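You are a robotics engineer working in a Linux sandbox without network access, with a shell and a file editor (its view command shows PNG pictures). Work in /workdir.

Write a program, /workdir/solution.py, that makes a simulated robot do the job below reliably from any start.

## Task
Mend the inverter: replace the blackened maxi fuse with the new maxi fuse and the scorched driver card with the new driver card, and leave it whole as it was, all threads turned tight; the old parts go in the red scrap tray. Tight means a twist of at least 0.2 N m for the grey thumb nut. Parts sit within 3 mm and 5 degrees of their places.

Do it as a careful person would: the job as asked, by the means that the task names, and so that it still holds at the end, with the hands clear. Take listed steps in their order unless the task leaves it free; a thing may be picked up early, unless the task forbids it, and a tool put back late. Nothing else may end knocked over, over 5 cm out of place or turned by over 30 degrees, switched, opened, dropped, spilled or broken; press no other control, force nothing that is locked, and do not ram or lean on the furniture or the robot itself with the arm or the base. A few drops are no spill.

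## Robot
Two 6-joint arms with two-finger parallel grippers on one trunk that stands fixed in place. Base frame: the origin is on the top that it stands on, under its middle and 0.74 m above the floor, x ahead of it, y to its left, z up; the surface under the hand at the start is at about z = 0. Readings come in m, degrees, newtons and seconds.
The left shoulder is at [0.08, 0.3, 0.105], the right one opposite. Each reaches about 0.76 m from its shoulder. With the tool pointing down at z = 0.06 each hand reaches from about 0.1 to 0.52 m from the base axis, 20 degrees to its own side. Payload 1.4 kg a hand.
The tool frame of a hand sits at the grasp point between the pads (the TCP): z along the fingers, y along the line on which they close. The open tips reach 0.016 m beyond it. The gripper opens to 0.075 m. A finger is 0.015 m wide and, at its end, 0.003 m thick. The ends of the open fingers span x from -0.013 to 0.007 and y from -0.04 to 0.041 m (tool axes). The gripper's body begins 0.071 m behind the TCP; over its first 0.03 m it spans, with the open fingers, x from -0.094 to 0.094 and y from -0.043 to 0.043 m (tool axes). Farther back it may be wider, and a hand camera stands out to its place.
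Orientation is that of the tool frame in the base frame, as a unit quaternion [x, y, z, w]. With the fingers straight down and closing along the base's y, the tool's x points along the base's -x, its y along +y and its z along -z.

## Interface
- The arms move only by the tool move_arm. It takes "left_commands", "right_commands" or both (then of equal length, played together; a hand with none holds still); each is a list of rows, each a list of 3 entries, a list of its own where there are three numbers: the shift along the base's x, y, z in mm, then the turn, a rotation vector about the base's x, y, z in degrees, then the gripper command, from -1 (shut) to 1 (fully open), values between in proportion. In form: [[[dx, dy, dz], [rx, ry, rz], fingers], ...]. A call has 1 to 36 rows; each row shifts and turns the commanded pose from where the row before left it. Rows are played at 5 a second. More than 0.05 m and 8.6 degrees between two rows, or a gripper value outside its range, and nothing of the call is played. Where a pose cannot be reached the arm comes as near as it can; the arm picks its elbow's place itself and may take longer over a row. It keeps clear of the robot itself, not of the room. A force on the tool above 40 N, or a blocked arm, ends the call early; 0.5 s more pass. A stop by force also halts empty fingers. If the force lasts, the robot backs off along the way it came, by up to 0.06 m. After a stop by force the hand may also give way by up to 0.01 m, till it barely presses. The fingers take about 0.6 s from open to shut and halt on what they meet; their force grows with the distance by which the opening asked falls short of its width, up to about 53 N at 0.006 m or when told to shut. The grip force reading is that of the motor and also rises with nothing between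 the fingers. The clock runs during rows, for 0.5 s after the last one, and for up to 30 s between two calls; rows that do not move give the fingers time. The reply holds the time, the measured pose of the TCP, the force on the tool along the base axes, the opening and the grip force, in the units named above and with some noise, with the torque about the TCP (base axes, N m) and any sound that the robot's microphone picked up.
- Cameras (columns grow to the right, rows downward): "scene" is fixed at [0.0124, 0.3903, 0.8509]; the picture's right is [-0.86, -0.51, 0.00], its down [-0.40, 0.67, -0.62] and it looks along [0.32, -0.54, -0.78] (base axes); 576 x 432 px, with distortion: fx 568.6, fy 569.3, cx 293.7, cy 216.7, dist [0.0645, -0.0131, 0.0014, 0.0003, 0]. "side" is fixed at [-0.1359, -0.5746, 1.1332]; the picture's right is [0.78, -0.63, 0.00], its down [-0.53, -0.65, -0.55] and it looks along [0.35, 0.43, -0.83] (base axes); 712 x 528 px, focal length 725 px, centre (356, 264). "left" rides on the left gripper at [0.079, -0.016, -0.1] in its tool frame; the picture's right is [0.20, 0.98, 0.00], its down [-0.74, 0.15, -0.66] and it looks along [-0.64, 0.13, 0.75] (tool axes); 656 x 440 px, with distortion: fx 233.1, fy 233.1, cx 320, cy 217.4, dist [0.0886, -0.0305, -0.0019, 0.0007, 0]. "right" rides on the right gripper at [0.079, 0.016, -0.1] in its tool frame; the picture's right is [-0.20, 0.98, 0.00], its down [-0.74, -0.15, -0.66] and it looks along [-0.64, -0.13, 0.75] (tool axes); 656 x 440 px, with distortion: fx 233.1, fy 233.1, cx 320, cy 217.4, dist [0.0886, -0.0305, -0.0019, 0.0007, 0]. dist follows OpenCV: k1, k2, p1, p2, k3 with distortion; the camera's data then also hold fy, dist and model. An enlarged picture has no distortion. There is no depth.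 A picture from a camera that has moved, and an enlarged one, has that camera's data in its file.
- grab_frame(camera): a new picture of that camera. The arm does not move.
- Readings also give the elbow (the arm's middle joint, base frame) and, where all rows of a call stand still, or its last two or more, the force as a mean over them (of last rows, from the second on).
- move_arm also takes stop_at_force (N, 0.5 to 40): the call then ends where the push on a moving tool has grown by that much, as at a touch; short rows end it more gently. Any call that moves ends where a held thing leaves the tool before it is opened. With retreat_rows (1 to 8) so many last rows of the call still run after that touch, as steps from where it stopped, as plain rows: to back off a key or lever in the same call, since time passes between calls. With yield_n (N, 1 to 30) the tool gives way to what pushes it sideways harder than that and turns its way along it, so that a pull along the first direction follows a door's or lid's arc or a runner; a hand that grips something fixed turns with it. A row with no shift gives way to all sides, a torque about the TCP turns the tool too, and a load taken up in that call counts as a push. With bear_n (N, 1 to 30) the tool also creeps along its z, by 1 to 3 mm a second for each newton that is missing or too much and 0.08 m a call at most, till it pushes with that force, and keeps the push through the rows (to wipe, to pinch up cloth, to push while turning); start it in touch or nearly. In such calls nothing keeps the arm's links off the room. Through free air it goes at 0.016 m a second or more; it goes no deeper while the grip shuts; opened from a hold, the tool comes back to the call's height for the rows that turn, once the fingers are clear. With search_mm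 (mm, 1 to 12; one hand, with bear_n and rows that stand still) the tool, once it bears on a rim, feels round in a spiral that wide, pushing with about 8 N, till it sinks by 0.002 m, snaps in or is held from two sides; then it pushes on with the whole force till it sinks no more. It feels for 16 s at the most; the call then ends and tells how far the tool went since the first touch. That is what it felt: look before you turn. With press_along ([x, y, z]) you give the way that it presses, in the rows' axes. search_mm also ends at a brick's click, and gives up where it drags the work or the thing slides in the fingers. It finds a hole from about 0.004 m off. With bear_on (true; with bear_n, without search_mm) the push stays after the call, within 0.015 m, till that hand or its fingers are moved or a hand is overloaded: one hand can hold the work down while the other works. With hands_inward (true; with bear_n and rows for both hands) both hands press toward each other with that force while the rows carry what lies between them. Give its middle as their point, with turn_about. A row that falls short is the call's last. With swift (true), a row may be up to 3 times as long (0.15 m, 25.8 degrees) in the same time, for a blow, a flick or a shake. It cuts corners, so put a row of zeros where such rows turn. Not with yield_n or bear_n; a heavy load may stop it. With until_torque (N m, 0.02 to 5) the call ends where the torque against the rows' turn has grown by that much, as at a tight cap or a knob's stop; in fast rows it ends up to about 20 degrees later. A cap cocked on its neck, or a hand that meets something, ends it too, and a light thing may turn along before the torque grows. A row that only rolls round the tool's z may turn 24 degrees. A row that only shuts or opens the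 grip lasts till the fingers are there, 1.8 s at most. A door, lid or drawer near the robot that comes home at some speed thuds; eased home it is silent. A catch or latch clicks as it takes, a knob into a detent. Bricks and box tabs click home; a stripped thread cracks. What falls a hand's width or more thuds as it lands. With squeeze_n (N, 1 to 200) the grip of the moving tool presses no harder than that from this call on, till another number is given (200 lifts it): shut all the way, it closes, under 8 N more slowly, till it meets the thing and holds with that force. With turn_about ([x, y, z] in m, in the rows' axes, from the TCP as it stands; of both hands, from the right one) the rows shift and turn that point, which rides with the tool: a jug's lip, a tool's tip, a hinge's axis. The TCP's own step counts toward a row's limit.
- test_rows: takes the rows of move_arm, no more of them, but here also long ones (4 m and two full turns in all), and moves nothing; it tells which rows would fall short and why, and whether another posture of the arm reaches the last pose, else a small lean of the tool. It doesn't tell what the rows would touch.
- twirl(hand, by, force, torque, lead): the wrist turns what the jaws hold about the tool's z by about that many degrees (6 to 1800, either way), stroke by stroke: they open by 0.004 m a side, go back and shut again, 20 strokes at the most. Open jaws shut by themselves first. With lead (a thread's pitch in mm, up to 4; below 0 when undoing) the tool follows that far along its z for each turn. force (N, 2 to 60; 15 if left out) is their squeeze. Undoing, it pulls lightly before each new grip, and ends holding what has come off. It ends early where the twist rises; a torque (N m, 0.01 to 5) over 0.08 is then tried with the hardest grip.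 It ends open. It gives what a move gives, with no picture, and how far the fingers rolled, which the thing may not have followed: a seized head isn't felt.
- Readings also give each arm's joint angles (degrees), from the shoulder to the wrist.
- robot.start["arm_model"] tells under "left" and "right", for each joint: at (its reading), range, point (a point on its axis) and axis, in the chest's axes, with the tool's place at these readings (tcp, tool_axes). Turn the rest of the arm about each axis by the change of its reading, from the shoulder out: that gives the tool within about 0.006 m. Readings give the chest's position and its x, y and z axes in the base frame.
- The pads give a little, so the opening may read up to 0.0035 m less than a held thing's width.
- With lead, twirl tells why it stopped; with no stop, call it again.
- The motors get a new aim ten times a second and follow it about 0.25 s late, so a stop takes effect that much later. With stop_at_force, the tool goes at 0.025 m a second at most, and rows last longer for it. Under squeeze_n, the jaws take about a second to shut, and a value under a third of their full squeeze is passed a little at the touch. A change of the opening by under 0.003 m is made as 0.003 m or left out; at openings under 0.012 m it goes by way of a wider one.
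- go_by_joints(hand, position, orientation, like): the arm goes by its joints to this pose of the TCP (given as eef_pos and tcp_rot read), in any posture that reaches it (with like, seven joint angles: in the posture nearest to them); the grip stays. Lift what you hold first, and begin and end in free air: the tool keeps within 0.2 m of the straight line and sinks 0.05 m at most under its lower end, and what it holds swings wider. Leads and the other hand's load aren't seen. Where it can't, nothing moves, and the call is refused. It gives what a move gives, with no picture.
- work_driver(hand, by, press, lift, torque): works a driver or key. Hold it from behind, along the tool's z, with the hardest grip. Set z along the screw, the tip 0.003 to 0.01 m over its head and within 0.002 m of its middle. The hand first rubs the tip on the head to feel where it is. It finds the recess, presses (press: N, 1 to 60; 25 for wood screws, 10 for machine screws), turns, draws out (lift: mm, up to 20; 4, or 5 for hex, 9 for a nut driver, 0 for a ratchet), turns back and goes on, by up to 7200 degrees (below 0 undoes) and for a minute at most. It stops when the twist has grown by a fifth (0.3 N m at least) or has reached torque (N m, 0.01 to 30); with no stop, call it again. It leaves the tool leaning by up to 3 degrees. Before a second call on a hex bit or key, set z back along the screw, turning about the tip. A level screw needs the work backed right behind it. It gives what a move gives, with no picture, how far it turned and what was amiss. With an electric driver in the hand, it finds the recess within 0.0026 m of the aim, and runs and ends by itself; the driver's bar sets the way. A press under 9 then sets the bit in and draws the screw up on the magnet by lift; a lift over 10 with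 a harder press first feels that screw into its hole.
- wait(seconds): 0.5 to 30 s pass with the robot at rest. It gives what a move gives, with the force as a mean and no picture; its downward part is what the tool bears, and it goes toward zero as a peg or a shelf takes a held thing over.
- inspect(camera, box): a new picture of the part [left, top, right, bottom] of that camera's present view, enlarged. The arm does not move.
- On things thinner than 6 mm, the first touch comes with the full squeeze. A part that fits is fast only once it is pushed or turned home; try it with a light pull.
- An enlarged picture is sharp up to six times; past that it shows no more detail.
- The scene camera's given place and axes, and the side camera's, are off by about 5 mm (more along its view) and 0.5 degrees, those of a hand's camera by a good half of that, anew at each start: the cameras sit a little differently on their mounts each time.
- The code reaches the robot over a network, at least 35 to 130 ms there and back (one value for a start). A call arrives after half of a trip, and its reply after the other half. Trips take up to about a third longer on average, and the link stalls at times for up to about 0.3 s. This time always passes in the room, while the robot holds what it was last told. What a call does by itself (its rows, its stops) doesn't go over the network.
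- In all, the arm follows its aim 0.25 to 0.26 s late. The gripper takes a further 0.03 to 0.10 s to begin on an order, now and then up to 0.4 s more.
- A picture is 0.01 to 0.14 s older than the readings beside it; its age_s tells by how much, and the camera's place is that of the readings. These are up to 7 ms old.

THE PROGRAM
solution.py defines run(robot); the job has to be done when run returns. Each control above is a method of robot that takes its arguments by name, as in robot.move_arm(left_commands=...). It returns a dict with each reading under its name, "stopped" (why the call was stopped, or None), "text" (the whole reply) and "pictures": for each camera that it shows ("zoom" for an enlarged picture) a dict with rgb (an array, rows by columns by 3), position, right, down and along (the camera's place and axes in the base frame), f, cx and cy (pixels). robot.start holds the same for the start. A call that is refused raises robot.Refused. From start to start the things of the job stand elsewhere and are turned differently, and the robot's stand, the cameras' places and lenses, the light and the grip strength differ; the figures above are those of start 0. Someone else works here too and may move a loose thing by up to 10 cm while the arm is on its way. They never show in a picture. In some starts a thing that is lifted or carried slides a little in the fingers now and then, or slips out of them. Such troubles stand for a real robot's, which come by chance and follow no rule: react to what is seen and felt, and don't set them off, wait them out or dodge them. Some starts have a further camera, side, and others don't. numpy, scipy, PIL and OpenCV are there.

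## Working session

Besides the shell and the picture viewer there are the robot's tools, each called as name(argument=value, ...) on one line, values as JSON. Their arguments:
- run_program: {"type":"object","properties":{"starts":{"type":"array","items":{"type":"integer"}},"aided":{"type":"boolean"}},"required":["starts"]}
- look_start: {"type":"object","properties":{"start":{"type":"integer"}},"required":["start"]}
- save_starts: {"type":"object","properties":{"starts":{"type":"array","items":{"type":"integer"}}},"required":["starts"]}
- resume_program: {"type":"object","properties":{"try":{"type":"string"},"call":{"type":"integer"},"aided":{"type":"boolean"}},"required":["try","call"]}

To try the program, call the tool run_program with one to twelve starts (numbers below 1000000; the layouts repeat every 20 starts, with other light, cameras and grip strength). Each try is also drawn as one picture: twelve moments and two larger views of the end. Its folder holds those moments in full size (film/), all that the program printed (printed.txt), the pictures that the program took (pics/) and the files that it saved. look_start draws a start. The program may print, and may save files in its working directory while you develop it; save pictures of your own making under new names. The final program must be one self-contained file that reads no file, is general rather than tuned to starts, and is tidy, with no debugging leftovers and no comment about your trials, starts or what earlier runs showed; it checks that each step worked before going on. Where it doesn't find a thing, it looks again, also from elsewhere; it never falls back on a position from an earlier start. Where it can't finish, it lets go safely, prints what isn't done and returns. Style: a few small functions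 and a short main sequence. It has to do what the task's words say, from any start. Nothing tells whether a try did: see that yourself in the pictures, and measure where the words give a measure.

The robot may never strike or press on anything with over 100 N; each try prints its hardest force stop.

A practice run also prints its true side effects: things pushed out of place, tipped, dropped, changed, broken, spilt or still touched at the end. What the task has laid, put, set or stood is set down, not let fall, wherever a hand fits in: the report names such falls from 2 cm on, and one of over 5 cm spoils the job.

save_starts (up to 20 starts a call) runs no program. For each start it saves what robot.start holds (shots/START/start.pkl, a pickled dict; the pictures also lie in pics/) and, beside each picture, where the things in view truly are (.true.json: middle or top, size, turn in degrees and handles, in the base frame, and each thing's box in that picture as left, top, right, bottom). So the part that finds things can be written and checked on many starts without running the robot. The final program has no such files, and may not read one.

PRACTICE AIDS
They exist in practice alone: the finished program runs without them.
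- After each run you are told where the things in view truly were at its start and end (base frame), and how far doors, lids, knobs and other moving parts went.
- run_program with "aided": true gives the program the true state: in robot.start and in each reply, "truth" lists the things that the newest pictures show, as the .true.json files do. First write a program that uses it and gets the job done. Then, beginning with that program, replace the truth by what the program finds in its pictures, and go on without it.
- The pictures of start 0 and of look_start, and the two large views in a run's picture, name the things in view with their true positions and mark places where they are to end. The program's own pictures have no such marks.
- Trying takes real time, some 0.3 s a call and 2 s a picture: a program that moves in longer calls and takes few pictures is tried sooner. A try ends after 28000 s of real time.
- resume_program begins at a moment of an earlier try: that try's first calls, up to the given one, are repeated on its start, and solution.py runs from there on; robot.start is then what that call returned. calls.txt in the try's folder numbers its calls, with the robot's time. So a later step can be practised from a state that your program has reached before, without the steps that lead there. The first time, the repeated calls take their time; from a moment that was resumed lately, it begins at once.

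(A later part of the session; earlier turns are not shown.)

```bash
cd /workdir && sed -n 1,400p dev/job.py
```

```text
ROOM = [box((0, 0), (900, 900), -7), box((50, 0), (162, 382), 2), box((330, 0), (90, 300), 99),
        box((0, -770), (900, 100), 900), Solid(block(200, 200, 900, 250) + (235, 625, 0))]
FIXTURES = ([box((x, y), half, 22) for x in (-62, 177) for y, half in ((-165, (9, 19)), (-240, (5, 25)))]
            + [box((138, 245), (35, 50), 12), box((0, 5), (63, 104), 32), box((27, 0), (22, 75), 52)]
            + [box(pin, (4, 4), 72) for pin in PINS])
PILLARS = [box(stud, (4, 4), 87) for stud in STUDS]
PARKING = {COVER: (-12, 245, 82), GUARD: (138, 245, 28)}


def obstacles(*apart):
    return [thing for thing in ROOM + FIXTURES + PILLARS + [thing for thing in THINGS if not thing.lost] if thing not in apart]


def descent(hand, frame):
    """A pose, and those on the way down to it."""
    return [frame] + [hand.eased(shifted(frame, Z * up)) for up in np.arange(SAFE - frame[2, 3], 5, -28)]

# ---------------------------------------------------------------- looking


def withdraw(hand):
    """Park an arm beside its end of the board."""
    foot = hand.placed[:3, 3]
    aside = max(0, hand.side * foot[1] + (440 if hand.side > 0 else 285))
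    place = foot + (max(205 ** 2 - aside ** 2, 70 ** 2) ** .5, -hand.side * aside, 45)
    if norm(hand.place - place) > 40:
        hand.travel(tool(place, hand.bearing(place), 10))


def screens(thing, eye):
    """The blocks of other things that lie next to a thing or hide some of it."""
    points = apply(thing.frame, thing.wires[::5, :3])
    return [apply(other.frame, solid.points) for other in THINGS if other is not thing and not other.lost
            for solid in other.body + other.trim if norm(other.place - thing.place) < 80
            or solid.hides(apply(inv(other.frame), points), apply(inv(other.frame), eye)).any()]


def see(hand, thing, spread, tries=8):
    """Look closely for a thing near the pose that it is thought to have, and correct that pose."""
    picture = hand.zoom(thing.place, (.5 * norm(thing.size) + 2.5 * max(spread[:3])) * (2 if thing in NUTS else 1))
    fingers = hand.fingers(hand.true())
    if hand.other.load is thing:
        fingers += hand.other.fingers(thing.frame @ inv(hand.other.held))
    frame, score = thing.track(picture, thing.frame, spread, fingers + screens(thing, picture.frame[:3, 3]), tries)
    if score > .3:
        thing.frame = frame
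        if hand.load is thing:
            hand.held = inv(hand.true()) @ frame
    return score > .3


def hidden(hand, frame, place, *apart):
    """Whether something stands between a place and the camera of a hand at a pose."""
    way = np.linspace(place + 10 * Z, (frame @ hand.mount)[:3, 3], 24)
    return any(thing.distance(way).min() < 6 for thing in (COVER, *FIXTURES[5:7]) if thing in obstacles(*apart))


def hover(hand, place, thing=None):
    """Look down on a place, with the board in view if that can be; whether the hand has room to do so."""
    toward = heading(np.array([110, np.clip(place[1], -250, 250), 0]) - place)
    least = place[2] + max(70, norm(thing.size) * .7) if thing and not hand.load else SAFE
    outward, options = turn(Z * hand.bearing(place)) @ X, []
    for yaw, height, out in itertools.product(hand.bearing(place) + np.arange(-100, 101, 20), (least, least + 30, max(least, SAFE) + 20), (0, 50)):
        frame = hand.eased(tool((*(place + out * outward)[:2], height), yaw))
        cost = abs(wrap(yaw - toward)) / 30 + height / 25 + out / 10 + 8 * hidden(hand, frame, place, thing)
        options.append((cost, 75, descent(hand, frame)))
    if hand.best(options, obstacles(hand.load), 20)[0] is None:
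        return False
    withdraw(hand.other)
    if not hand.load:
        hand.opening(75)
    hand.travel(hand.choose(options, obstacles(hand.load), 20)[1][0])
    hand.locate()
    return True


def look_at(hands, place, thing=None):
    """Hover over a place with the nearer hand, or with the other if it is hardly farther; returns the hand that does."""
    distances = [norm(place - hand.placed[:3, 3]) for hand in hands]
    for distance, hand in sorted(zip(distances, hands), key=lambda entry: entry[0]):
        if distance < min(distances) + 220 and hover(hand, place, thing):
            return hand


def fixed_pictures(robot):
    for name in ('scene', 'side'):
        if name in robot.start['pictures']:
            data = robot.grab_frame(camera=name)['pictures'][name]
            yield Picture(data, white_balance(data['rgb'], (1.015, 1, .95)))


def views(hands, near):
    """Pictures of the table: from the hands as they are, from the fixed cameras, and from the hands round a place."""
    for hand in sorted(hands, key=lambda hand: norm(hand.place - near)):
        yield hand.picture()
    for hand in hands:
        withdraw(hand)
    for picture in fixed_pictures(hands[0].robot):
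        picture.frame = hands[0].base @ picture.frame
        yield picture
    for place in sorted(itertools.product((-230, -100, 30, 150), range(-360, 361, 120), [60]), key=lambda place: norm(place - near))[:10]:
        hand = look_at(hands, np.array(place, float))
        if hand:
            yield hand.picture()


def sightings(hands, thing):
    """Places where a thing may lie: under where it was last, then wherever a patch of its colour and size shows."""
    near, area = thing.place, np.prod(np.sort(thing.size)[1:])
    if near[2] > 0:
        yield np.r_[near[:2], apply(thing.seat, thing.middle)[2] if thing.over_seat else ground(near) + thing.height]
    for picture in views(hands, near):
        places = [np.r_[rim.mean(0), thing.height + 6] for rim in patches(picture, thing.colour(picture), thing.height + 6)
                  if .2 < cv2.contourArea(rim) / area < 2.5]
        yield from sorted((place for place in places if -385 < place[0] < 225 and norm(place - near) < (280 if near[2] > 0 else 500)),
                          key=lambda place: norm(place - near))[:3]


def mistaken(thing, place):
    """Whether another nut lies at a place where a nut is looked for."""
    return thing in NUTS and any(norm((nut.place - place)[:2]) < 18 for nut in NUTS if nut is not thing and not nut.lost)


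def make_out(hands, thing, place):
    """Look at a place from close by; whether the thing lies there or next to it."""
    for _ in range(2):
        hand = look_at(hands, place, thing)
        if not hand:
            break
        picture, fingers = hand.zoom(place, .5 * norm(thing.size) + 22), hand.fingers(hand.true())
        frame, score = thing.lying(picture, place, fingers)
        if norm((place - thing.seat[:3, 3])[:2]) < 30:
            frame, score = max((frame, score), thing.track(picture, thing.seat, [8, 8, 8, 4, 4, 6], fingers, 16), key=lambda entry: entry[1])
        place, expected = apply(frame, thing.middle), place
        if score < .25 or mistaken(thing, place):
            break
        if score > .45 and norm(place - expected) < 15 + norm(thing.size) / 10:
            thing.frame, thing.lost = frame, False
            return True
    return False


def find(hand, thing):
    """Find how a thing lies, if that is not known."""
    hands, tried = (hand, hand.other), []
    for place in sightings(hands, thing) if thing.lost else ():
        if all(norm((place - other)[:2]) > 20 for other in tried) and not mistaken(thing, place):
            tried.append(place)
            if make_out(hands, thing, place) or len(tried) > 12:
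                break
    if thing.lost:
        raise Failed(f'the {thing.name} is not to be seen')

# ---------------------------------------------------------------- taking and setting down


def close_on(hand, thing, width, opening=0):
    hand.jaws(opening)
    if abs(hand.width - width + .8) > 2.5:
        raise Failed(f'the fingers have missed the {thing.name}')
    hand.load, hand.held, hand.span, thing.lost = thing, inv(hand.true()) @ thing.frame, hand.width, False


def release(hand, by=18):
    hand.load = None
    hand.jaws(hand.width + by)


def come_down(hand, grip, over=18):
    hand.glide(shifted(grip, Z * over))
    hand.settle(shifted(grip, Z * over), 1, 1.2)
    hand.glide(grip, 5)


def reach_for(hand, thing, grip, opening, back=30.):
    """Bring the open fingers round a thing, after looking from close by that it is still there."""
    hand.opening(opening)
    hand.travel(shifted(grip, Z * back))
    hand.locate()
    before, middle = thing.frame, thing.place
    if not see(hand, thing, np.r_[abs(before[:3, :3].T) @ (5, 5, 2), 3, 3, 3]) or norm(thing.place - middle) > 15:
        return False
    yaw = angles(thing.frame[:3, :3] @ before[:3, :3].T)[2] * (thing not in NUTS)
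    come_down(hand, pose(thing.place, turn(Z * yaw)) @ shifted(grip, -middle))
    return True


def take(hand, thing, grips):
    """Grip a loose thing. grips(hand, thing) gives the ways to do so, as (cost, opening, poses, width)."""
    for _ in range(3):
        if hand.load is not thing:
            find(hand, thing)
            withdraw(hand.other)
            options = [(cost + 3 * hidden(hand, shifted(frames[0], 30 * Z), thing.place, thing), opening, frames, width)
                       for cost, opening, frames, width in grips(hand, thing)]
            opening, (grip, *_), width = hand.choose(options, obstacles(thing), 6)
            thing.lost = True
            if reach_for(hand, thing, grip, opening):
                close_on(hand, thing, width)
    if hand.load is not thing:
        raise Failed(f'the {thing.name} does not stay in its place')


def carry(hand, frame, over):
    """Carry the load to a height over a pose, then look where the hand is and how the load sits in it."""
    height = max(SAFE, 105 + hand.place[2] - hand.load.lowest(hand.load.frame))
    hand.travel(shifted(frame, Z * over) @ inv(hand.held), height)
    hand.locate()
    return see(hand, hand.load, [3, 3, 3, 3, 3, 3])


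def set_down(hand, frame):
    """Set the load down so that it touches what it would touch at a pose."""
    thing = hand.load
    carry(hand, frame, 16)
    target = hand.eased(frame @ inv(hand.held))
    target = shifted(target, Z * (thing.lowest(frame) - thing.lowest(target @ hand.held)))
    hand.settle(shifted(target, Z * 16), 2, 2)
    hand.glide(shifted(target, -Z * 3), 4)
    thing.frame = shifted(frame, (thing.place - apply(frame, thing.middle)) * (X + Y))
    release(hand)
    hand.rise(SAFE)

# ---------------------------------------------------------------- the nuts


def on_knob(top, yaw):
    """The tool's pose on a nut. Its lean puts the wrist right above the nut."""
    return tool(top - 5 * Z, yaw, 15) @ pose(-8 * Z)


def headings(hand, top):
    """The headings, from least to greatest, through which the hand can turn a nut."""
    def reach(sense):
        return list(itertools.takewhile(lambda yaw: hand.room(on_knob(top, yaw)) > 4, hand.bearing(top) + sense * np.arange(0, 130, 2)))[-1]
    return reach(-1), reach(1)


def stroke(hand, top, start, end, grip=on_knob(0 * Z, 0)):
    return [hand.joints(pose(top, turn(Z * yaw)) @ grip) for yaw in np.linspace(start, end, int(abs(end - start) / 21) + 2)[1:]]


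def nearest(hands, place):
    hand = min(hands, key=lambda hand: norm(place - hand.placed[:3, 3]))
    withdraw(hand.other)
    return hand


def comes_free(hand):
    """Pull lightly, and again till what the fingers hold either comes along or holds back."""
    start = hand.true()
    for force in (5, 6, 7, 8, 9):
        hand.push(force * Z)
        risen, pull = hand.place[2] - start[2, 3], -hand.force[2]
        if risen > 11 or pull > (5.5 if risen < 3 else 10):
            break
    free = risen > 6 and pull < 9 and hand.squeeze > 8
    hand.let_up()
    if risen > 3 and not free:
        hand.glide(start, 3)
    return free


def free_spot(hand, nut):
    reserved = [box(PARKING[thing], thing.size[:2] / 2 + 25, 60) for thing in PARKING]
    options = []
    for x, y in itertools.product((118, 150, 90, -92), range(-364, 365, 28)):
        top = np.array((x, y, 25.))
        if min(thing.distance(top) for thing in obstacles(nut, *ROOM) + reserved) > 30:
            options.append((norm(top - (118, nut.seat[1, 3], 25)) / 25, 46, [on_knob(top, hand.bearing(top))], top))
    return hand.choose(options, obstacles(nut, *ROOM[:2]), 12)[-1]


def round_nut(hand, top, yaw):
    """Bring the open fingers round a nut that is on its stud."""
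    hand.opening(44)
    hand.travel(on_knob(top + 40 * Z, hand.bearing(top)))
    hand.locate()
    hand.swing(on_knob(top + 24 * Z, yaw))
    hand.locate()
    come_down(hand, on_knob(top, yaw), 24)


def unscrew(hand, nut):
    """Turn a nut off its stud, and keep hold of it."""
    top = np.r_[nut.seat[:2, 3], min(nut.frame[2, 3], 103.5)]
    first, last = headings(hand, top)
    round_nut(hand, top, first)
    for _ in range(20):
        hand.settle(on_knob(top, first), 1.8, 2.5)
        hand.jaws(21)
        if hand.width < 22.5:
            nut.lost = True
            raise Failed('a nut is not on its stud')
        top[2] = min(top[2] + (last - first) / 360, 103.5)
        hand.follow(stroke(hand, top, first, last), swift=True)
        nut.frame = pose(top)
        if top[2] > 102 and comes_free(hand):
            nut.frame = hand.true() @ inv(on_knob(0 * Z, 0))
            close_on(hand, nut, 25.8, 20)
            hand.rise(SAFE)
            return
        hand.jaws(44)
        hand.follow(stroke(hand, top, last, first), swift=True)
    raise Failed('a nut does not come off')


def take_off(hands, nut):
    hand = nearest(hands, nut.seat[:3, 3])
    find(hand, nut)
    if nut.over_seat and not hand.load:
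        unscrew(hand, nut)
    if nut.place[2] > 40:
        take(hand, nut, by_knob)
        spot = free_spot(hand, nut)
        set_down(hand, pose(spot, turn(Z * hand.bearing(spot))))


def by_knob(hand, nut):
    top = nut.frame[:3, 3]
    for turned in range(-90, 91, 15):
        grip = on_knob(top, hand.bearing(top) + turned)
        yield abs(turned) / 30, 44, descent(hand, grip), 25.8


def start_thread(hand, nut):
    """Put the held nut on its stud and turn it till the thread holds it."""
    top = nut.seat[:3, 3] + 7 * Z
    first, last = headings(hand, top)
    hand.held = inv(hand.true()) @ pose(nut.frame[:3, 3], (hand.true() @ inv(on_knob(0 * Z, 0)))[:3, :3])
    carry(hand, pose(top, turn(Z * hand.bearing(top))), 20)
    grip = shifted(on_knob(0 * Z, 0), -(on_knob(0 * Z, 0) @ hand.held)[:3, 3])
    for offset in ((0, 0, 0), (0, 0, 0), (2, 0, 0), (-2, 0, 0), (0, 2, 0), (0, -2, 0)):
        hand.rise(top[2] + 15)
        above = pose(top + offset + 8 * Z, turn(Z * last)) @ grip
        hand.swing(shifted(above, 6 * Z))
        hand.locate()
        hand.glide(above, 4)
        hand.settle(above, .6, 1)
        hand.glide(shifted(above, -9 * Z), 2)
        hand.push(-4 * Z)
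        hand.follow(stroke(hand, top + offset, last, first, grip), -4 * Z)
        hand.let_up()
        if not comes_free(hand):
            release(hand, 19)
            nut.frame = pose(top - Z)
            return
    raise Failed('a nut does not take its thread')


def nip_up(hand, top, yaw):
    """Turn a nut on by small steps, with the hardest grip; whether it is tight."""
    hand.jaws(20)
    for step in range(10):
        hand.follow(stroke(hand, top, yaw - 2.5 * step, yaw - 2.5 * (step + 1)))
        show(hand, f'twist {hand.torque[2]:.2f}')
        if step > 2 and not .2 < hand.torque[2] < .62:
            break
    tight = hand.torque[2] > .38
    hand.let_up()
    hand.jaws(44)
    return tight


def tighten(hand, nut):
    """Run a nut down with a grip that slips once it seats, and then turn it tight."""
    top, seats = nut.frame[:3, 3].copy(), False
    first, last = headings(hand, top)
    if hand.place[2] > top[2] + 20:
        round_nut(hand, top, last)
    for _ in range(24):
        yaw = hand.bearing(top) + wrap(heading(hand.true()[:3, 1]) - 90 - hand.bearing(top))
        hand.follow(stroke(hand, top, yaw, last), swift=True)
        hand.settle(on_knob(top, last), 1.8, 2.5)
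        if seats and nip_up(hand, top, last):
            hand.rise(SAFE)
            return
        hand.jaws(23)
        top[2] = max(top[2] - (last - first) / 360, nut.seat[2, 3])
        hand.follow(stroke(hand, top, last - 10 * seats, first), swift=True)
        show(hand, f'twist {hand.torque[2]:.2f}')
        nut.frame, seats = pose(top), hand.torque[2] > .17 or top[2] == nut.seat[2, 3]
        hand.jaws(44)
    raise Failed('a nut does not come tight')


def screw_on(hands, nut):
    hand = nearest(hands, nut.seat[:3, 3])
    find(hand, nut)
    if hand.load or not nut.over_seat or nut.frame[2, 3] > nut.seat[2, 3] + 6.5:
        take(hand, nut, by_knob)
        start_thread(hand, nut)
    tighten(hand, nut)
    if nut.frame[2, 3] > nut.seat[2, 3] + 2:
        unscrew(hand, nut)
        raise Failed('a nut has jammed before it was down')

# ---------------------------------------------------------------- the cover and the guard
```

```bash
cd /workdir && sed -n 401,790p dev/job.py; cat dev/dbg.py
```

```text
def by_handle(hand, thing):
    """Ways to grip the cover or the guard, so that it reaches both its seat and its parking place."""
    width, depth = (16, 0) if thing is COVER else (13.5, 7.5)
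    for yaw, pitch in itertools.product((-90, 90), range(0, 41, 5)):
        grip = tool(Z * depth, yaw, pitch)
        frames = [thing.frame, thing.seat, shifted(thing.seat, Z * 68), pose(PARKING[thing]), pose(PARKING[thing] + 60 * Z)]
        yield abs(pitch - 12) / 10, width + 20, [frame @ grip for frame in frames], width


def lift(hand, thing):
    if hand.load is not thing:
        take(hand, thing, by_handle)
        hand.locate()
        see(hand, thing, [2, 2, 2, 1, 1, 1], 2)
        hand.glide(shifted(hand.true(), Z * (68 if thing is COVER else 45)), 5)


def lift_off(hand, thing):
    lift(hand, thing)
    set_down(hand, pose(PARKING[thing]))


def put_back(hand, thing):
    lift(hand, thing)
    carry(hand, thing.seat, 66 if thing is COVER else 22)
    hand.settle(shifted(thing.seat, Z * (66 if thing is COVER else 22)) @ inv(hand.held), 1, .7)
    for offset in ((0, 0, 0), (0, 0, 0), (2, 0, 0), (-2, 0, 0), (0, 2, 0), (0, -2, 0)):
        hand.glide(shifted(thing.seat, Z * 13) @ inv(hand.held), 5)
        hand.locate()
        see(hand, thing, [2, 2, 2, 1, 1, 1], 2)
        target = shifted(thing.seat, offset) @ inv(hand.held)
        hand.settle(shifted(target, Z * 13), .5, .5)
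        hand.glide(shifted(target, -2 * Z), 2)
        hand.push(-5 * Z)
        show(hand, f'on {untwist(inv(thing.seat) @ thing.frame)}')
        if thing.frame[2, 3] < thing.seat[2, 3] + 2.5:
            hand.let_up()
            release(hand)
            hand.rise(SAFE + 10)
            return
    raise Failed(f'the {thing.name} does not go on')

# ---------------------------------------------------------------- the old parts


def upright(hand, pitch):
    """The tool's pose on the faces of a standing part, in the part's frame."""
    return tool(-6 * Z, 90 * hand.side, pitch) @ pose(-8 * Z)


def from_own_side(hand, grip, opening):
    """Bring the open fingers round something in the chassis, keeping to the hand's own side of it."""
    hand.opening(opening)
    hand.travel(tool((grip[0, 3], grip[1, 3] - 70 * hand.side, SAFE), 90 * hand.side, 8))
    hand.locate()
    hand.glide(shifted(grip, Z * (SAFE - 15 - grip[2, 3])))
    hand.locate()
    come_down(hand, grip, 32)
    hand.settle(grip, 1.2, 2)


def hold_down(hand, keep_off):
    """Grip the stud on the hand's own side, and press the chassis against the board and its stops."""
    stud = np.array((-51, -86 * hand.side, 73))
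    holds = [(abs(pitch - 45) / 10, 26, [tool(stud, 90 * hand.side, pitch) @ pose(-8 * Z)]) for pitch in range(25, 61, 5)]
    opening, (grip,) = hand.choose(holds, obstacles(*PILLARS) + keep_off, 25)
    from_own_side(hand, grip, opening)
    hand.jaws(0)
    if not 2 < hand.width < 12:
        raise Failed('the fingers have missed the stud')


def pull_out(hand, part):
    """Pull a part from its socket while the other hand holds the chassis."""
    holder, opening = hand.other, part.size[0] + 15
    grip = part.seat @ upright(hand, 12 if part is OLD_FUSE else 40)
    way = Z + (apply(grip, -TOOL) - grip[:3, 3]) / norm(TOOL)
    way, links = way / way[2], hand.joints(grip)
    sprung = hand.true(links + hand.strain(links, 23 * way))
    withdraw(hand)
    hold_down(holder, hand.solids(grip, opening) + hand.solids(sprung, opening))
    from_own_side(hand, grip, opening)
    close_on(hand, part, part.size[0] - .4)
    holder.push(np.array((0, 17 * holder.side, -20)))
    for force in range(19, 36, 4):
        hand.push(force * way)
        if part.frame[2, 3] > part.seat[2, 3] + 12 and abs(hand.force[2]) < 10:
            break
    else:
        hand.relax()
        release(hand)
        part.frame = part.seat
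    holder.relax()
    holder.jaws(26)
    hand.rise(105)
    holder.glide(holder.true() @ pose(-40 * Z))
    withdraw(holder)
    if not hand.load:
        raise Failed(f'the {part.name} does not come out')


def tray_places(hand):
    """Ways to lay the load in the tray; the cheapest leave it lying low, beside what is there already."""
    part = hand.load
    for along, turned, pitch, lean in itertools.product((-26, 26), range(-90, 91, 30), (10, 30, 50), (0, -30, 30)):
        spot = apply(TRAY.frame, along * X)
        frame = hand.eased(tool((*spot[:2], 45), hand.bearing(spot) + turned, pitch) @ pose(rotation=turn(X * lean))) @ hand.held
        frame = shifted(frame, np.r_[(spot - apply(frame, part.middle))[:2], 12 - part.lowest(frame)])
        taken = any(norm((other.place - spot)[:2]) < 25 for other in (OLD_FUSE, OLD_CARD) if other is not part)
        grip = frame @ inv(hand.held)
        yield apply(frame, part.middle)[2] / 3 + abs(turned) / 90 + 5 * taken, hand.width + 18, descent(hand, grip), frame


def discard(hand):
    part = hand.load
    TRAY.lost = TRAY.lost or not (hover(hand, TRAY.place) and see(hand, TRAY, [6, 6, 3, 1, 1, 6]))
    find(hand, TRAY)
    withdraw(hand.other)
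    walls = [Solid(apply(TRAY.frame, block(*half, 0, -25) + side * np.array(middle)))
             for half, middle in (((3, 45), (63, 0, 0)), ((65, 3), (0, 43, 0))) for side in (-1, 1)]
    set_down(hand, hand.choose(tray_places(hand), obstacles(TRAY, OLD_FUSE, OLD_CARD) + walls)[-1])
    part.frame = part.laid((*part.place[:2], 12 + part.height), 0, part.tilts[0])
    hover(hand, TRAY.place + 50 * Z)
    picture = hand.zoom(TRAY.place, 85)
    floor = apply(TRAY.frame, np.stack(np.broadcast_arrays(np.arange(-58, 59)[:, None], np.arange(-38, 39), -12), -1))
    covered = sample(np.float32(~TRAY.colour(picture)), picture.project(floor))[norm(floor - part.place, axis=2) < 45].sum()
    show(hand, f'covered {covered:.0f}')
    if covered < .35 * part.size[1] * part.size[2]:
        raise Failed(f'the {part.name} is not in the tray')


def scrap(hand, part):
    if part.seated:
        pull_out(hand, part)
    discard(hand)

# ---------------------------------------------------------------- the new parts


def pinches(hand, part, lie=None):
    """Ways to pinch a lying part. The cheapest take its width and leave its top ahead and free, as it is handed over."""
    lie, width = part.frame if lie is None else lie, part.size[1]

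    def way(spot, sunk, yaw, pitch):
        return descent(hand, tool(apply(lie, spot) - sunk * Z, heading(lie[:3, 2]) + yaw, pitch) @ pose((-3.5, 0, -16)))

    spots, length, sunk = ((17, 12, 6), 33.5, 3.5) if part is FUSE else ((7,), 9, 1)
    for yaw, (rank, down), pitch in itertools.product((0, 180), enumerate(spots), (35, 26, 15, 0, -12, -22)):
        cost, frames = (35 - pitch) / 15 if yaw == rank == 0 and pitch > 20 else 2 + abs(pitch) / 50, way(-down * Z, 3.5, yaw, pitch)
        for play in (14, 9):
            yield cost + rank / 2 + (14 - play) / 8, width + play, frames, width - .4
    for yaw, aside, pitch in itertools.product((90, -90, 70, -70, 110, -110), (-8.3, 8.3), (20, 0, -15, -30)):
        yield 4 + abs(abs(yaw) - 90) / 10 + abs(pitch) / 50, length + 14, way((0, aside, -length / 2), sunk, yaw, pitch), length


def by_faces(hand, pitch):
    """A grip on a part's faces, in the part's frame, that passes between the fingers that pinch its width."""
    return shifted(upright(hand, pitch), (0, (30 - pitch) / 5, 2.5))


def ready_to_pass(hand):
    """Whether the pinched part's top points ahead and leaves the other hand's fingers room."""
    part = hand.load
    if part is FUSE and hand.held[2, 0] > 0:
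        hand.held = hand.held @ pose(rotation=turn(Z * 180))
        hand.bring_load()
    grip = part.frame @ by_faces(hand.other, 12)
    edges = np.vstack([Solid(points).wires(2)[:, :3] for points in hand.fingers(grip, part.size[0] + 11)])
    return hand.held[0, 2] < -.75 and min(Solid(points).distance(edges).min() for points in hand.fingers(hand.true())) > 0


def better_places(hand, taker, part):
    """Ways for a hand to lay the part down; the cheapest let the taker pinch it the right way."""
    good, tilt = 0, min(part.tilts + [-tilt for tilt in part.tilts], key=lambda tilt: abs(np.sin(np.radians(tilt)) + part.frame[2, 0]))
    for x, y in sorted(itertools.product(range(-110, 141, 25), range(-210, 181, 30)), key=norm):
        spot = apply(hand.base, (220 + x, y - 160, 0))
        spot[2] = ground(spot) + part.height
        if good < 12 and abs(spot[0] + 122) > 35 and min(thing.distance(spot) for thing in obstacles(part, *ROOM)) > 38:
            for turned in range(-105, 106, 15):
                lie = part.laid(spot, taker.bearing(spot) + turned + 180 * (tilt < 0), tilt)
                frames = descent(hand, shifted(lie @ inv(hand.held), 3 * Z))
                if min(map(hand.room, frames)) > 3 and hand.clearance(frames[0], hand.width + 18, obstacles(part)) > 0:
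                    merit = taker.best(itertools.islice(pinches(taker, part, lie), 0, 4, 2), obstacles(part), 6)[1]
                    good += merit > 4
                    cramped = max(0, 210 - norm((spot - taker.placed[:3, 3])[:2])) / 25
                    yield norm([x, y]) / 100 + abs(turned) / 100 + cramped - max(merit, -3), hand.width + 18, frames, lie


def pick_up(hand, part):
    """Pinch a part as it is handed over; if it lies badly for that, either hand first lays it elsewhere."""
    def merit(hand):
        return hand.best(pinches(hand, part), obstacles(part), 6)[1]

    for _ in range(4):
        find(hand, part)
        holder = hand.other if hand.other.load else hand
        if not holder.load and merit(hand) < 0:
            withdraw(hand)
            holder = max(hand, hand.other, key=merit)
        take(holder, part, pinches)
        holder.glide(shifted(holder.true(), 30 * Z), 6)
        if holder is hand and ready_to_pass(hand):
            return
        set_down(holder, holder.choose(better_places(holder, hand, part), obstacles(part), 7)[-1])
    raise Failed(f'the {part.name} cannot be taken the right way')


def hand_over(giver, taker):
    """Pass a part from a pinch by its width to a grip by its faces."""
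    part = giver.load
    giver.travel(giver.base @ tool((175, -50, 120), 100, 30 + np.degrees(np.arcsin(giver.held[2, 2]))))
    see(giver, part, [3, 1, 3, 1, 6, 1], 4)
    opening = part.size[0] + 11
    options = [(abs(pitch - 12) / 10, opening, [part.frame @ shifted(by_faces(taker, pitch), back * Z) for back in (0, 60)], pitch)
               for pitch in range(12, 37, 6)]
    grip = by_faces(taker, taker.choose(options, obstacles(part))[-1])
    taker.opening(opening)
    taker.travel(part.frame @ shifted(grip, 60 * Z), 170)
    for back, spread, tries in ((60, 10, 30), (26, 4, 10), (16, 2, 4), (0, 2, 4)):
        taker.glide(part.frame @ shifted(grip, back * Z), max(4, back / 4))
        if not see(taker, part, [spread] * 3 + [spread / 5] * 3, tries):
            raise Failed(f'the {part.name} is not seen in the other hand')
        if back < 20:
            taker.settle(part.frame @ shifted(grip, back * Z), 1, 1.5)
    close_on(taker, part, part.size[0] - .4)
    release(giver)
    giver.glide(giver.true() @ pose(-50 * Z))
    withdraw(giver)


def over_socket(hand, part, offset):
    """Bring the held part's tip onto the mouth of its socket."""
    socket = SOCKETS[part]
    depth = socket.seat[2, 3] - part.lowest(part.seat)
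    hand.glide(shifted(part.seat, Z * (depth + 7)) @ inv(hand.held), 5)
    socket.frame = socket.seat
    see(hand, socket, [2, 2, .4, .3, .3, 1], 0)
    target = shifted(socket.frame @ inv(socket.seat) @ part.seat, offset) @ inv(hand.held)
    hand.settle(shifted(target, Z * (depth + 7)), .5, .8)
    hand.glide(shifted(target, Z * depth), 2)


def press_in(hand, part):
    """Press the held part down, harder and harder while it sinks into its socket; whether it has snapped in."""
    for force in (6, 11, 16, 21, 26, 30):
        hand.push(-force * Z)
        show(hand, f'in {untwist(inv(part.seat) @ part.frame)} {truth(hand.robot, part.name[4:])}')
        snapped = 'snap' in hand.reply['text']
        if snapped or force > 6 and part.lowest(part.frame) > SOCKETS[part].frame[2, 3] - 2.5:
            break
    if snapped:
        hand.push(-20 * Z)
    hand.let_up()
    return snapped


def plug(hand, part):
    """Push the held part home in its socket, and try it with a light pull."""
    carry(hand, part.seat, 30)
    for x, y in ((0, 1.2), (-1, 1.2), (0, 2.4), (0, 0), (1, 1.2), (-1, 2.4), (-1, 0), (0, 3.6), (0, -1.2), (-2, 1.2)):
        over_socket(hand, part, (x, y, 0))
        show(hand, f'at {untwist(inv(SOCKETS[part].frame @ inv(SOCKETS[part].seat) @ part.seat) @ part.frame)} {truth(hand.robot, part.name[4:])}')
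        snapped = press_in(hand, part)
        see(hand, part, [2, 2, 2, 2, 1, 1])
        ray, sunk = apply(part.frame, -30 * Z) - (hand.true() @ hand.mount)[:3, 3], SOCKETS[part].frame[2, 3] - part.lowest(part.frame)
        if abs(sunk) < 3 and not snapped:
            hand.held = inv(hand.true()) @ shifted(part.frame, ray * sunk / ray[2])
        elif not comes_free(hand):
            if not snapped:
                press_in(hand, part)
            release(hand, 10)
            part.frame = part.seat
            hand.rise(SAFE)
            return
    raise Failed(f'the {part.name} does not go in')


def fit_new(left, right, part):
    if left.load is not part or abs(left.held[1, 0]) < .8:
        pick_up(right, part)
        hand_over(right, left)
    plug(left, part)

# ---------------------------------------------------------------- the start


def get_ready(hands):
    """Find the board, and calibrate each hand's camera and joints on it."""
    board, count = max(map(find_board, fixed_pictures(hands[0].robot)), key=lambda found: found[1])
    if count < 80:
        raise Failed('the board is not to be seen')
    for hand in hands:
        hand.placed = inv(board) @ hand.foot
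    for hand, y in zip(hands, (260, -470)):
        for x, yaw in ((-20, 0), (30, 30), (-50, -30), (60, -30)):
            hand.travel(tool((x, y, 135), yaw))
            if hand.calibrate():
                break
        hand.opening(75)
        for x, yaw in ((0, 10), (40, 30), (60, -20)):
            hand.swing(tool((x, -240 * hand.side, 150), yaw * hand.side))
            hand.balance()
            if hand.locate():
                break
        else:
            raise Failed(f'the {hand.name} camera does not show the board')


def survey(hand):
    for thing in (TRAY, FUSE, CARD):
        find(hand, thing)


def recover(hand):
    """Bring a hand back into free air after a step has failed."""
    hand.relax()
    if not hand.load and hand.squeeze > 5:
        hand.jaws(hand.width + 14)
    hand.rise(SAFE)


def attempt(hands, step, *arguments):
    """Do a step, and again from where things stand if it fails; whether it worked."""
    for _ in range(6):
        try:
            step(*arguments)
            return True
        except Failed as trouble:
            print(f'Trouble: {trouble}.')
            for hand in sorted(hands, key=lambda hand: -hand.place[2]):
                with contextlib.suppress(Failed):
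                    recover(hand)
    return False


def plan(left, right):
    for thing in (TRAY, FUSE, CARD):
        thing.frame, thing.lost = pose((-60, -220, -99)), True
    return [('find the board', get_ready, (left, right)),
            ('look round', survey, right),
            *[('take a nut off', take_off, (left, right), nut) for nut in NUTS],
            ('take the cover off', lift_off, left, COVER),
            ('take the guard off', lift_off, left, GUARD),
            ('scrap the old fuse', scrap, left, OLD_FUSE),
            ('fit the new fuse', fit_new, left, right, FUSE),
            ('scrap the old card', scrap, right, OLD_CARD),
            ('fit the new card', fit_new, left, right, CARD),
            ('put the guard back', put_back, left, GUARD),
            ('put the cover back', put_back, left, COVER),
            *[('screw a nut on', screw_on, (left, right), nut) for nut in NUTS]]


def spare_places(hand):
    """Ways to lay the load, as it is held, on a free part of the table."""
    thing = hand.load
    for x, y, turned in itertools.product(range(-260, 170, 40), range(-440, 441, 40), (-90, 0, 90)):
        spot = np.array((x, y, 30.))
        frame = tool(spot, hand.bearing(spot) + turned, 15) @ hand.held
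        frame = shifted(frame, Z * (ground(spot) - thing.lowest(frame)))
        if min(other.distance(apply(frame, thing.middle)) for other in obstacles(thing, *ROOM)) > norm(thing.size) / 2:
            yield norm(spot - hand.place) / 100, hand.width + 18, descent(hand, frame @ inv(hand.held)), frame


def finish(hand):
    """Lay down what a hand still holds, and park it."""
    with contextlib.suppress(Failed):
        if hand.load:
            set_down(hand, hand.choose(spare_places(hand), obstacles(hand.load))[-1])
        withdraw(hand)


def run(robot):
    left, right = Hand(robot, 'left'), Hand(robot, 'right')
    left.other, right.other = right, left
    steps = plan(left, right)
    while steps and attempt((left, right), *steps[0][1:]):
        steps.pop(0)
    finish(left)
    finish(right)
    print('Not done: ' + ', '.join(step[0] for step in steps) + '.' if steps else 'The inverter is mended.')

# ---- development only
import pickle, time, builtins, traceback, glob
np.set_printoptions(precision=1, suppress=True, linewidth=220)
LOG = []; HANDS = {}; MARKS = {}; JOB = {}; DEPTH = [0]
TRACE = open('trace.txt', 'w', buffering=1)
def print(*a, **k):
    builtins.print(*a, file=TRACE, **k)
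    if str(a[0]).startswith('Trouble'): builtins.print(JOB.get('step'), LOG[-1]['n'], *a)
def say(*a): builtins.print(*a); print(*a)
class Spy:
    def __init__(s, robot):
        s._r = robot; s.start = robot.start; s.Refused = robot.Refused; s.n = 0; s.tag = ''; s.last = robot.start
    def __getattr__(s, name):
        def call(**kw):
            try: r = getattr(s._r, name)(**kw)
            except s.Refused as ex: s.n += 1; print(s.n, 'REFUSED', name, str(ex)[:200]); raise
            s.n += 1
            if 'time' in r: s.last = r
            e = {k: v for k, v in r.items() if k != 'pictures'}
            e['pics'] = {c: dict(p, rgb=cv2.imencode('.png', p['rgb'])[1].tobytes()) for c, p in r.get('pictures', {}).items()}
            e.update(call=name, kw=kw, n=s.n, tag=s.tag, hands={k: dict(true=h.true(), mount=h.mount, q=h.q, width=h.width, command=h.command, band=h.band, gains=h.gains) for k, h in HANDS.items()})
            x = [l for l in r.get('text', '').split('\n') if l and not l.startswith(('time', 'left_', 'right_', 'chest', 'stops so far', 'hardest')) and 'allow a turn' not in l]
            if x and name not in ('grab_frame', 'inspect'): print(s.n, '!!', name, ' | '.join(x)[:260])
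            LOG.append(e)
            return r
        return call
def show(h, note='', target=None):
    T = h.true(); s = f'{h.robot.n} {note} {h.name[0]} p{T[:3,3]}'
    if target is not None: s += f' e{(T[:3,3]-target[:3,3])}{angles(T[:3,:3]@target[:3,:3].T)}'
    print(s, 'F', h.force, 'lag', h.command - h.q, 'w %.1f' % h.width, h.squeeze)
def thing(robot, name): return [t for t in robot.last.get('truth', []) if name in t['name']]
def truth(robot, name):
    name = {'fuse': 'new maxi', 'card': 'new driver'}.get(name, name)
    return [np.round(1000 * np.array(t.get('centre', t.get('top'))) - JOB['origin'], 1).tolist() + [t['yaw'], t.get('tilt')] for t in thing(robot, name)]
def traced(cls, name, after):
    f = getattr(cls, name)
    def g(s, *a, **k):
        DEPTH[0] += 1
        try: r = f(s, *a, **k)
        finally: DEPTH[0] -= 1
        after(s, r, *a, **k); return r
    setattr(cls, name, g)
traced(Hand, '__init__', lambda h, r, *a: HANDS.update({h.name: h}))
traced(Hand, 'locate', lambda h, r: print(h.robot.n, 'fix', h.name[0], h.count, h.surprise))
traced(Hand, 'calibrate', lambda h, r: print(h.robot.n, 'cal', r, h.cal.round(2).tolist()))
traced(Hand, 'settle', lambda h, r, f, *a, **k: show(h, f'settle {r}', h.eased(f)))
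traced(Hand, 'glide', lambda h, r, f, *a, **k: DEPTH[0] or show(h, 'glide', h.eased(f)))
traced(Hand, 'travel', lambda h, r, f, *a, **k: show(h, 'travel', h.eased(f)))
traced(Hand, 'push', lambda h, r, f, *a, **k: show(h, f'push {np.array(f)}'))
traced(Hand, 'jaws', lambda h, r, w: show(h, f'jaws {w:.0f}'))
traced(Hand, 'best', lambda h, r, *a, **k: setattr(h, 'gap', (r[1] + r[0][0], r[0][0]) if r[0] else (0, 0)))
traced(Hand, 'choose', lambda h, r, *a, **k: print('chose gap %.1f cost %.1f' % h.gap, r[0], 'yaw %.0f pitch %.0f' % (heading(r[1][0][:3, 1]) - 90, np.degrees(np.arcsin(-r[1][0][2, 0]))), r[1][0][:3, 3], r[2:] if len(r) > 2 and np.ndim(r[2]) < 2 else ''))
def _seen(t, r, picture, f, *a, **k):
    if DEPTH[0]: return
    LOG[-1]['seen'] = ((THINGS + list(SOCKETS.values())).index(t), r[0], picture.frame, r[1], f); f = f if np.ndim(f) == 2 else pose(f)
    print(LOG[-1]['n'], 'seen', t.name, '%.2f' % r[1], untwist(r[0]), 'change', apply(r[0], t.middle) - apply(f, t.middle), angles(r[0][:3, :3] @ f[:3, :3].T))
traced(Thing, 'track', _seen); traced(Thing, 'lying', _seen)
def state():
    ix = lambda t: None if t is None else THINGS.index(t)
    return pickle.dumps(({k: {a: (ix(b) if a == 'load' else b) for a, b in h.__dict__.items() if a not in ('robot', 'lens', 'reply', 'other')} for k, h in HANDS.items()},
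                         [{a: b for a, b in t.__dict__.items() if a in ('frame', 'lost')} for t in THINGS], JOB))
def mark(robot, label=''):
    MARKS[robot.n] = state(); print('==== mark', robot.n, label, 't=%.0f' % robot.last['time'])
def marked(name):
    f = globals()[name]
    def g(h, *a):
        JOB['time'] = h.robot.last['time']; mark(h.robot, name); return f(h, *a)
    globals()[name] = g
for _n in ('plug', 'hand_over', 'discard', 'start_thread', 'tighten'): marked(_n)
def dump(robot):
    MARKS[robot.n] = state(); pickle.dump(LOG, open('log.pkl', 'wb')); pickle.dump(MARKS, open('marks.pkl', 'wb'))
def load_state(robot):
    """Find the mark that matches the resumed moment."""
    t = robot.start['time']; qs = {k: Hand(robot, k).q for k in ('left', 'right')}; found = []
    for d in sorted(glob.glob('/workdir/runs/*/marks.pkl'), reverse=True):
        for n, blob in pickle.load(open(d, 'rb')).items():
            try: hs, ths, job = pickle.loads(blob)
            except ValueError: continue
            if len(hs) == 2 and 'step' in job and job['step'] is not None and 'q' in hs['left']:
                found.append((max(abs(h['q'] - qs[k]).max() for k, h in hs.items()) + abs(job.get('time', 0) - t) / 20, d, n, hs, ths, job))
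    miss, d, n, hs, ths, job = min(found, key=lambda f: f[0])
    say('resumed', d[14:], n, 'miss %.2f' % miss, 'time', t, job['time']); return n, hs, ths, job
def resume(robot):
    n, hs, ths, job = load_state(robot); robot.n = n; JOB.update(job)
    for k in hs:
        h = Hand.__new__(Hand); h.aim, h.barred, h.gains = [], [], np.ones(3); h.__dict__.update(hs[k]); h.robot = robot; HANDS[k] = h
        h.load = None if h.load is None else THINGS[h.load]
        h.lens = Picture(robot._r.grab_frame(camera=k)['pictures'][k]); robot.n += 1; h.read(robot.start)
    HANDS['left'].other, HANDS['right'].other = HANDS['right'], HANDS['left']
    return ths
def develop(robot, last=99, extra=None):
    robot = Spy(robot)
    try:
        if robot.start['time'] > 1:
            robot.start = dict(robot.start); pics = {}
            for c in ('left', 'right', 'scene'): pics[c] = robot._r.grab_frame(camera=c)['pictures'][c]
            robot.start['pictures'] = pics
            ths = resume(robot); robot.n += 3; L, R = HANDS['left'], HANDS['right']; steps = plan(L, R)
            for t, d in zip(THINGS, ths): t.frame = d['frame']; t.lost = d.get('lost', False)
            if 'v' not in JOB: JOB['step'] += 1; JOB['v'] = 2
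        else:
            L, R = Hand(robot, 'left'), Hand(robot, 'right'); L.other, R.other = R, L; steps = plan(L, R); JOB['step'] = 0; JOB['v'] = 2
        for k in range(JOB['step'], min(last, len(steps))):
            JOB['step'] = k; JOB['time'] = robot.last['time']; mark(robot, f'step {k} {steps[k][0]}')
            if not attempt((L, R), *steps[k][1:]): raise Failed('gave up')
            JOB['step'] = k + 1; o = inv(L.base)[:3, 3]; JOB['origin'] = np.array([np.round((o[0] - 25) / 50) * 50 + 25, np.round(o[1] / 50) * 50, 0])
        JOB['time'] = robot.last['time']; mark(robot, 'end')
        if extra: extra(robot, L, R)
        elif last > 50: finish(L); finish(R)
        say('done', robot.n, robot.last['time'], 'cpu %.0f' % time.process_time())
    except Exception as ex:
        print(traceback.format_exc()); say('FAILED step', JOB.get('step'), 'call', robot.n, repr(ex)[:200])
    finally: JOB['time'] = robot.last['time']; dump(robot)
```

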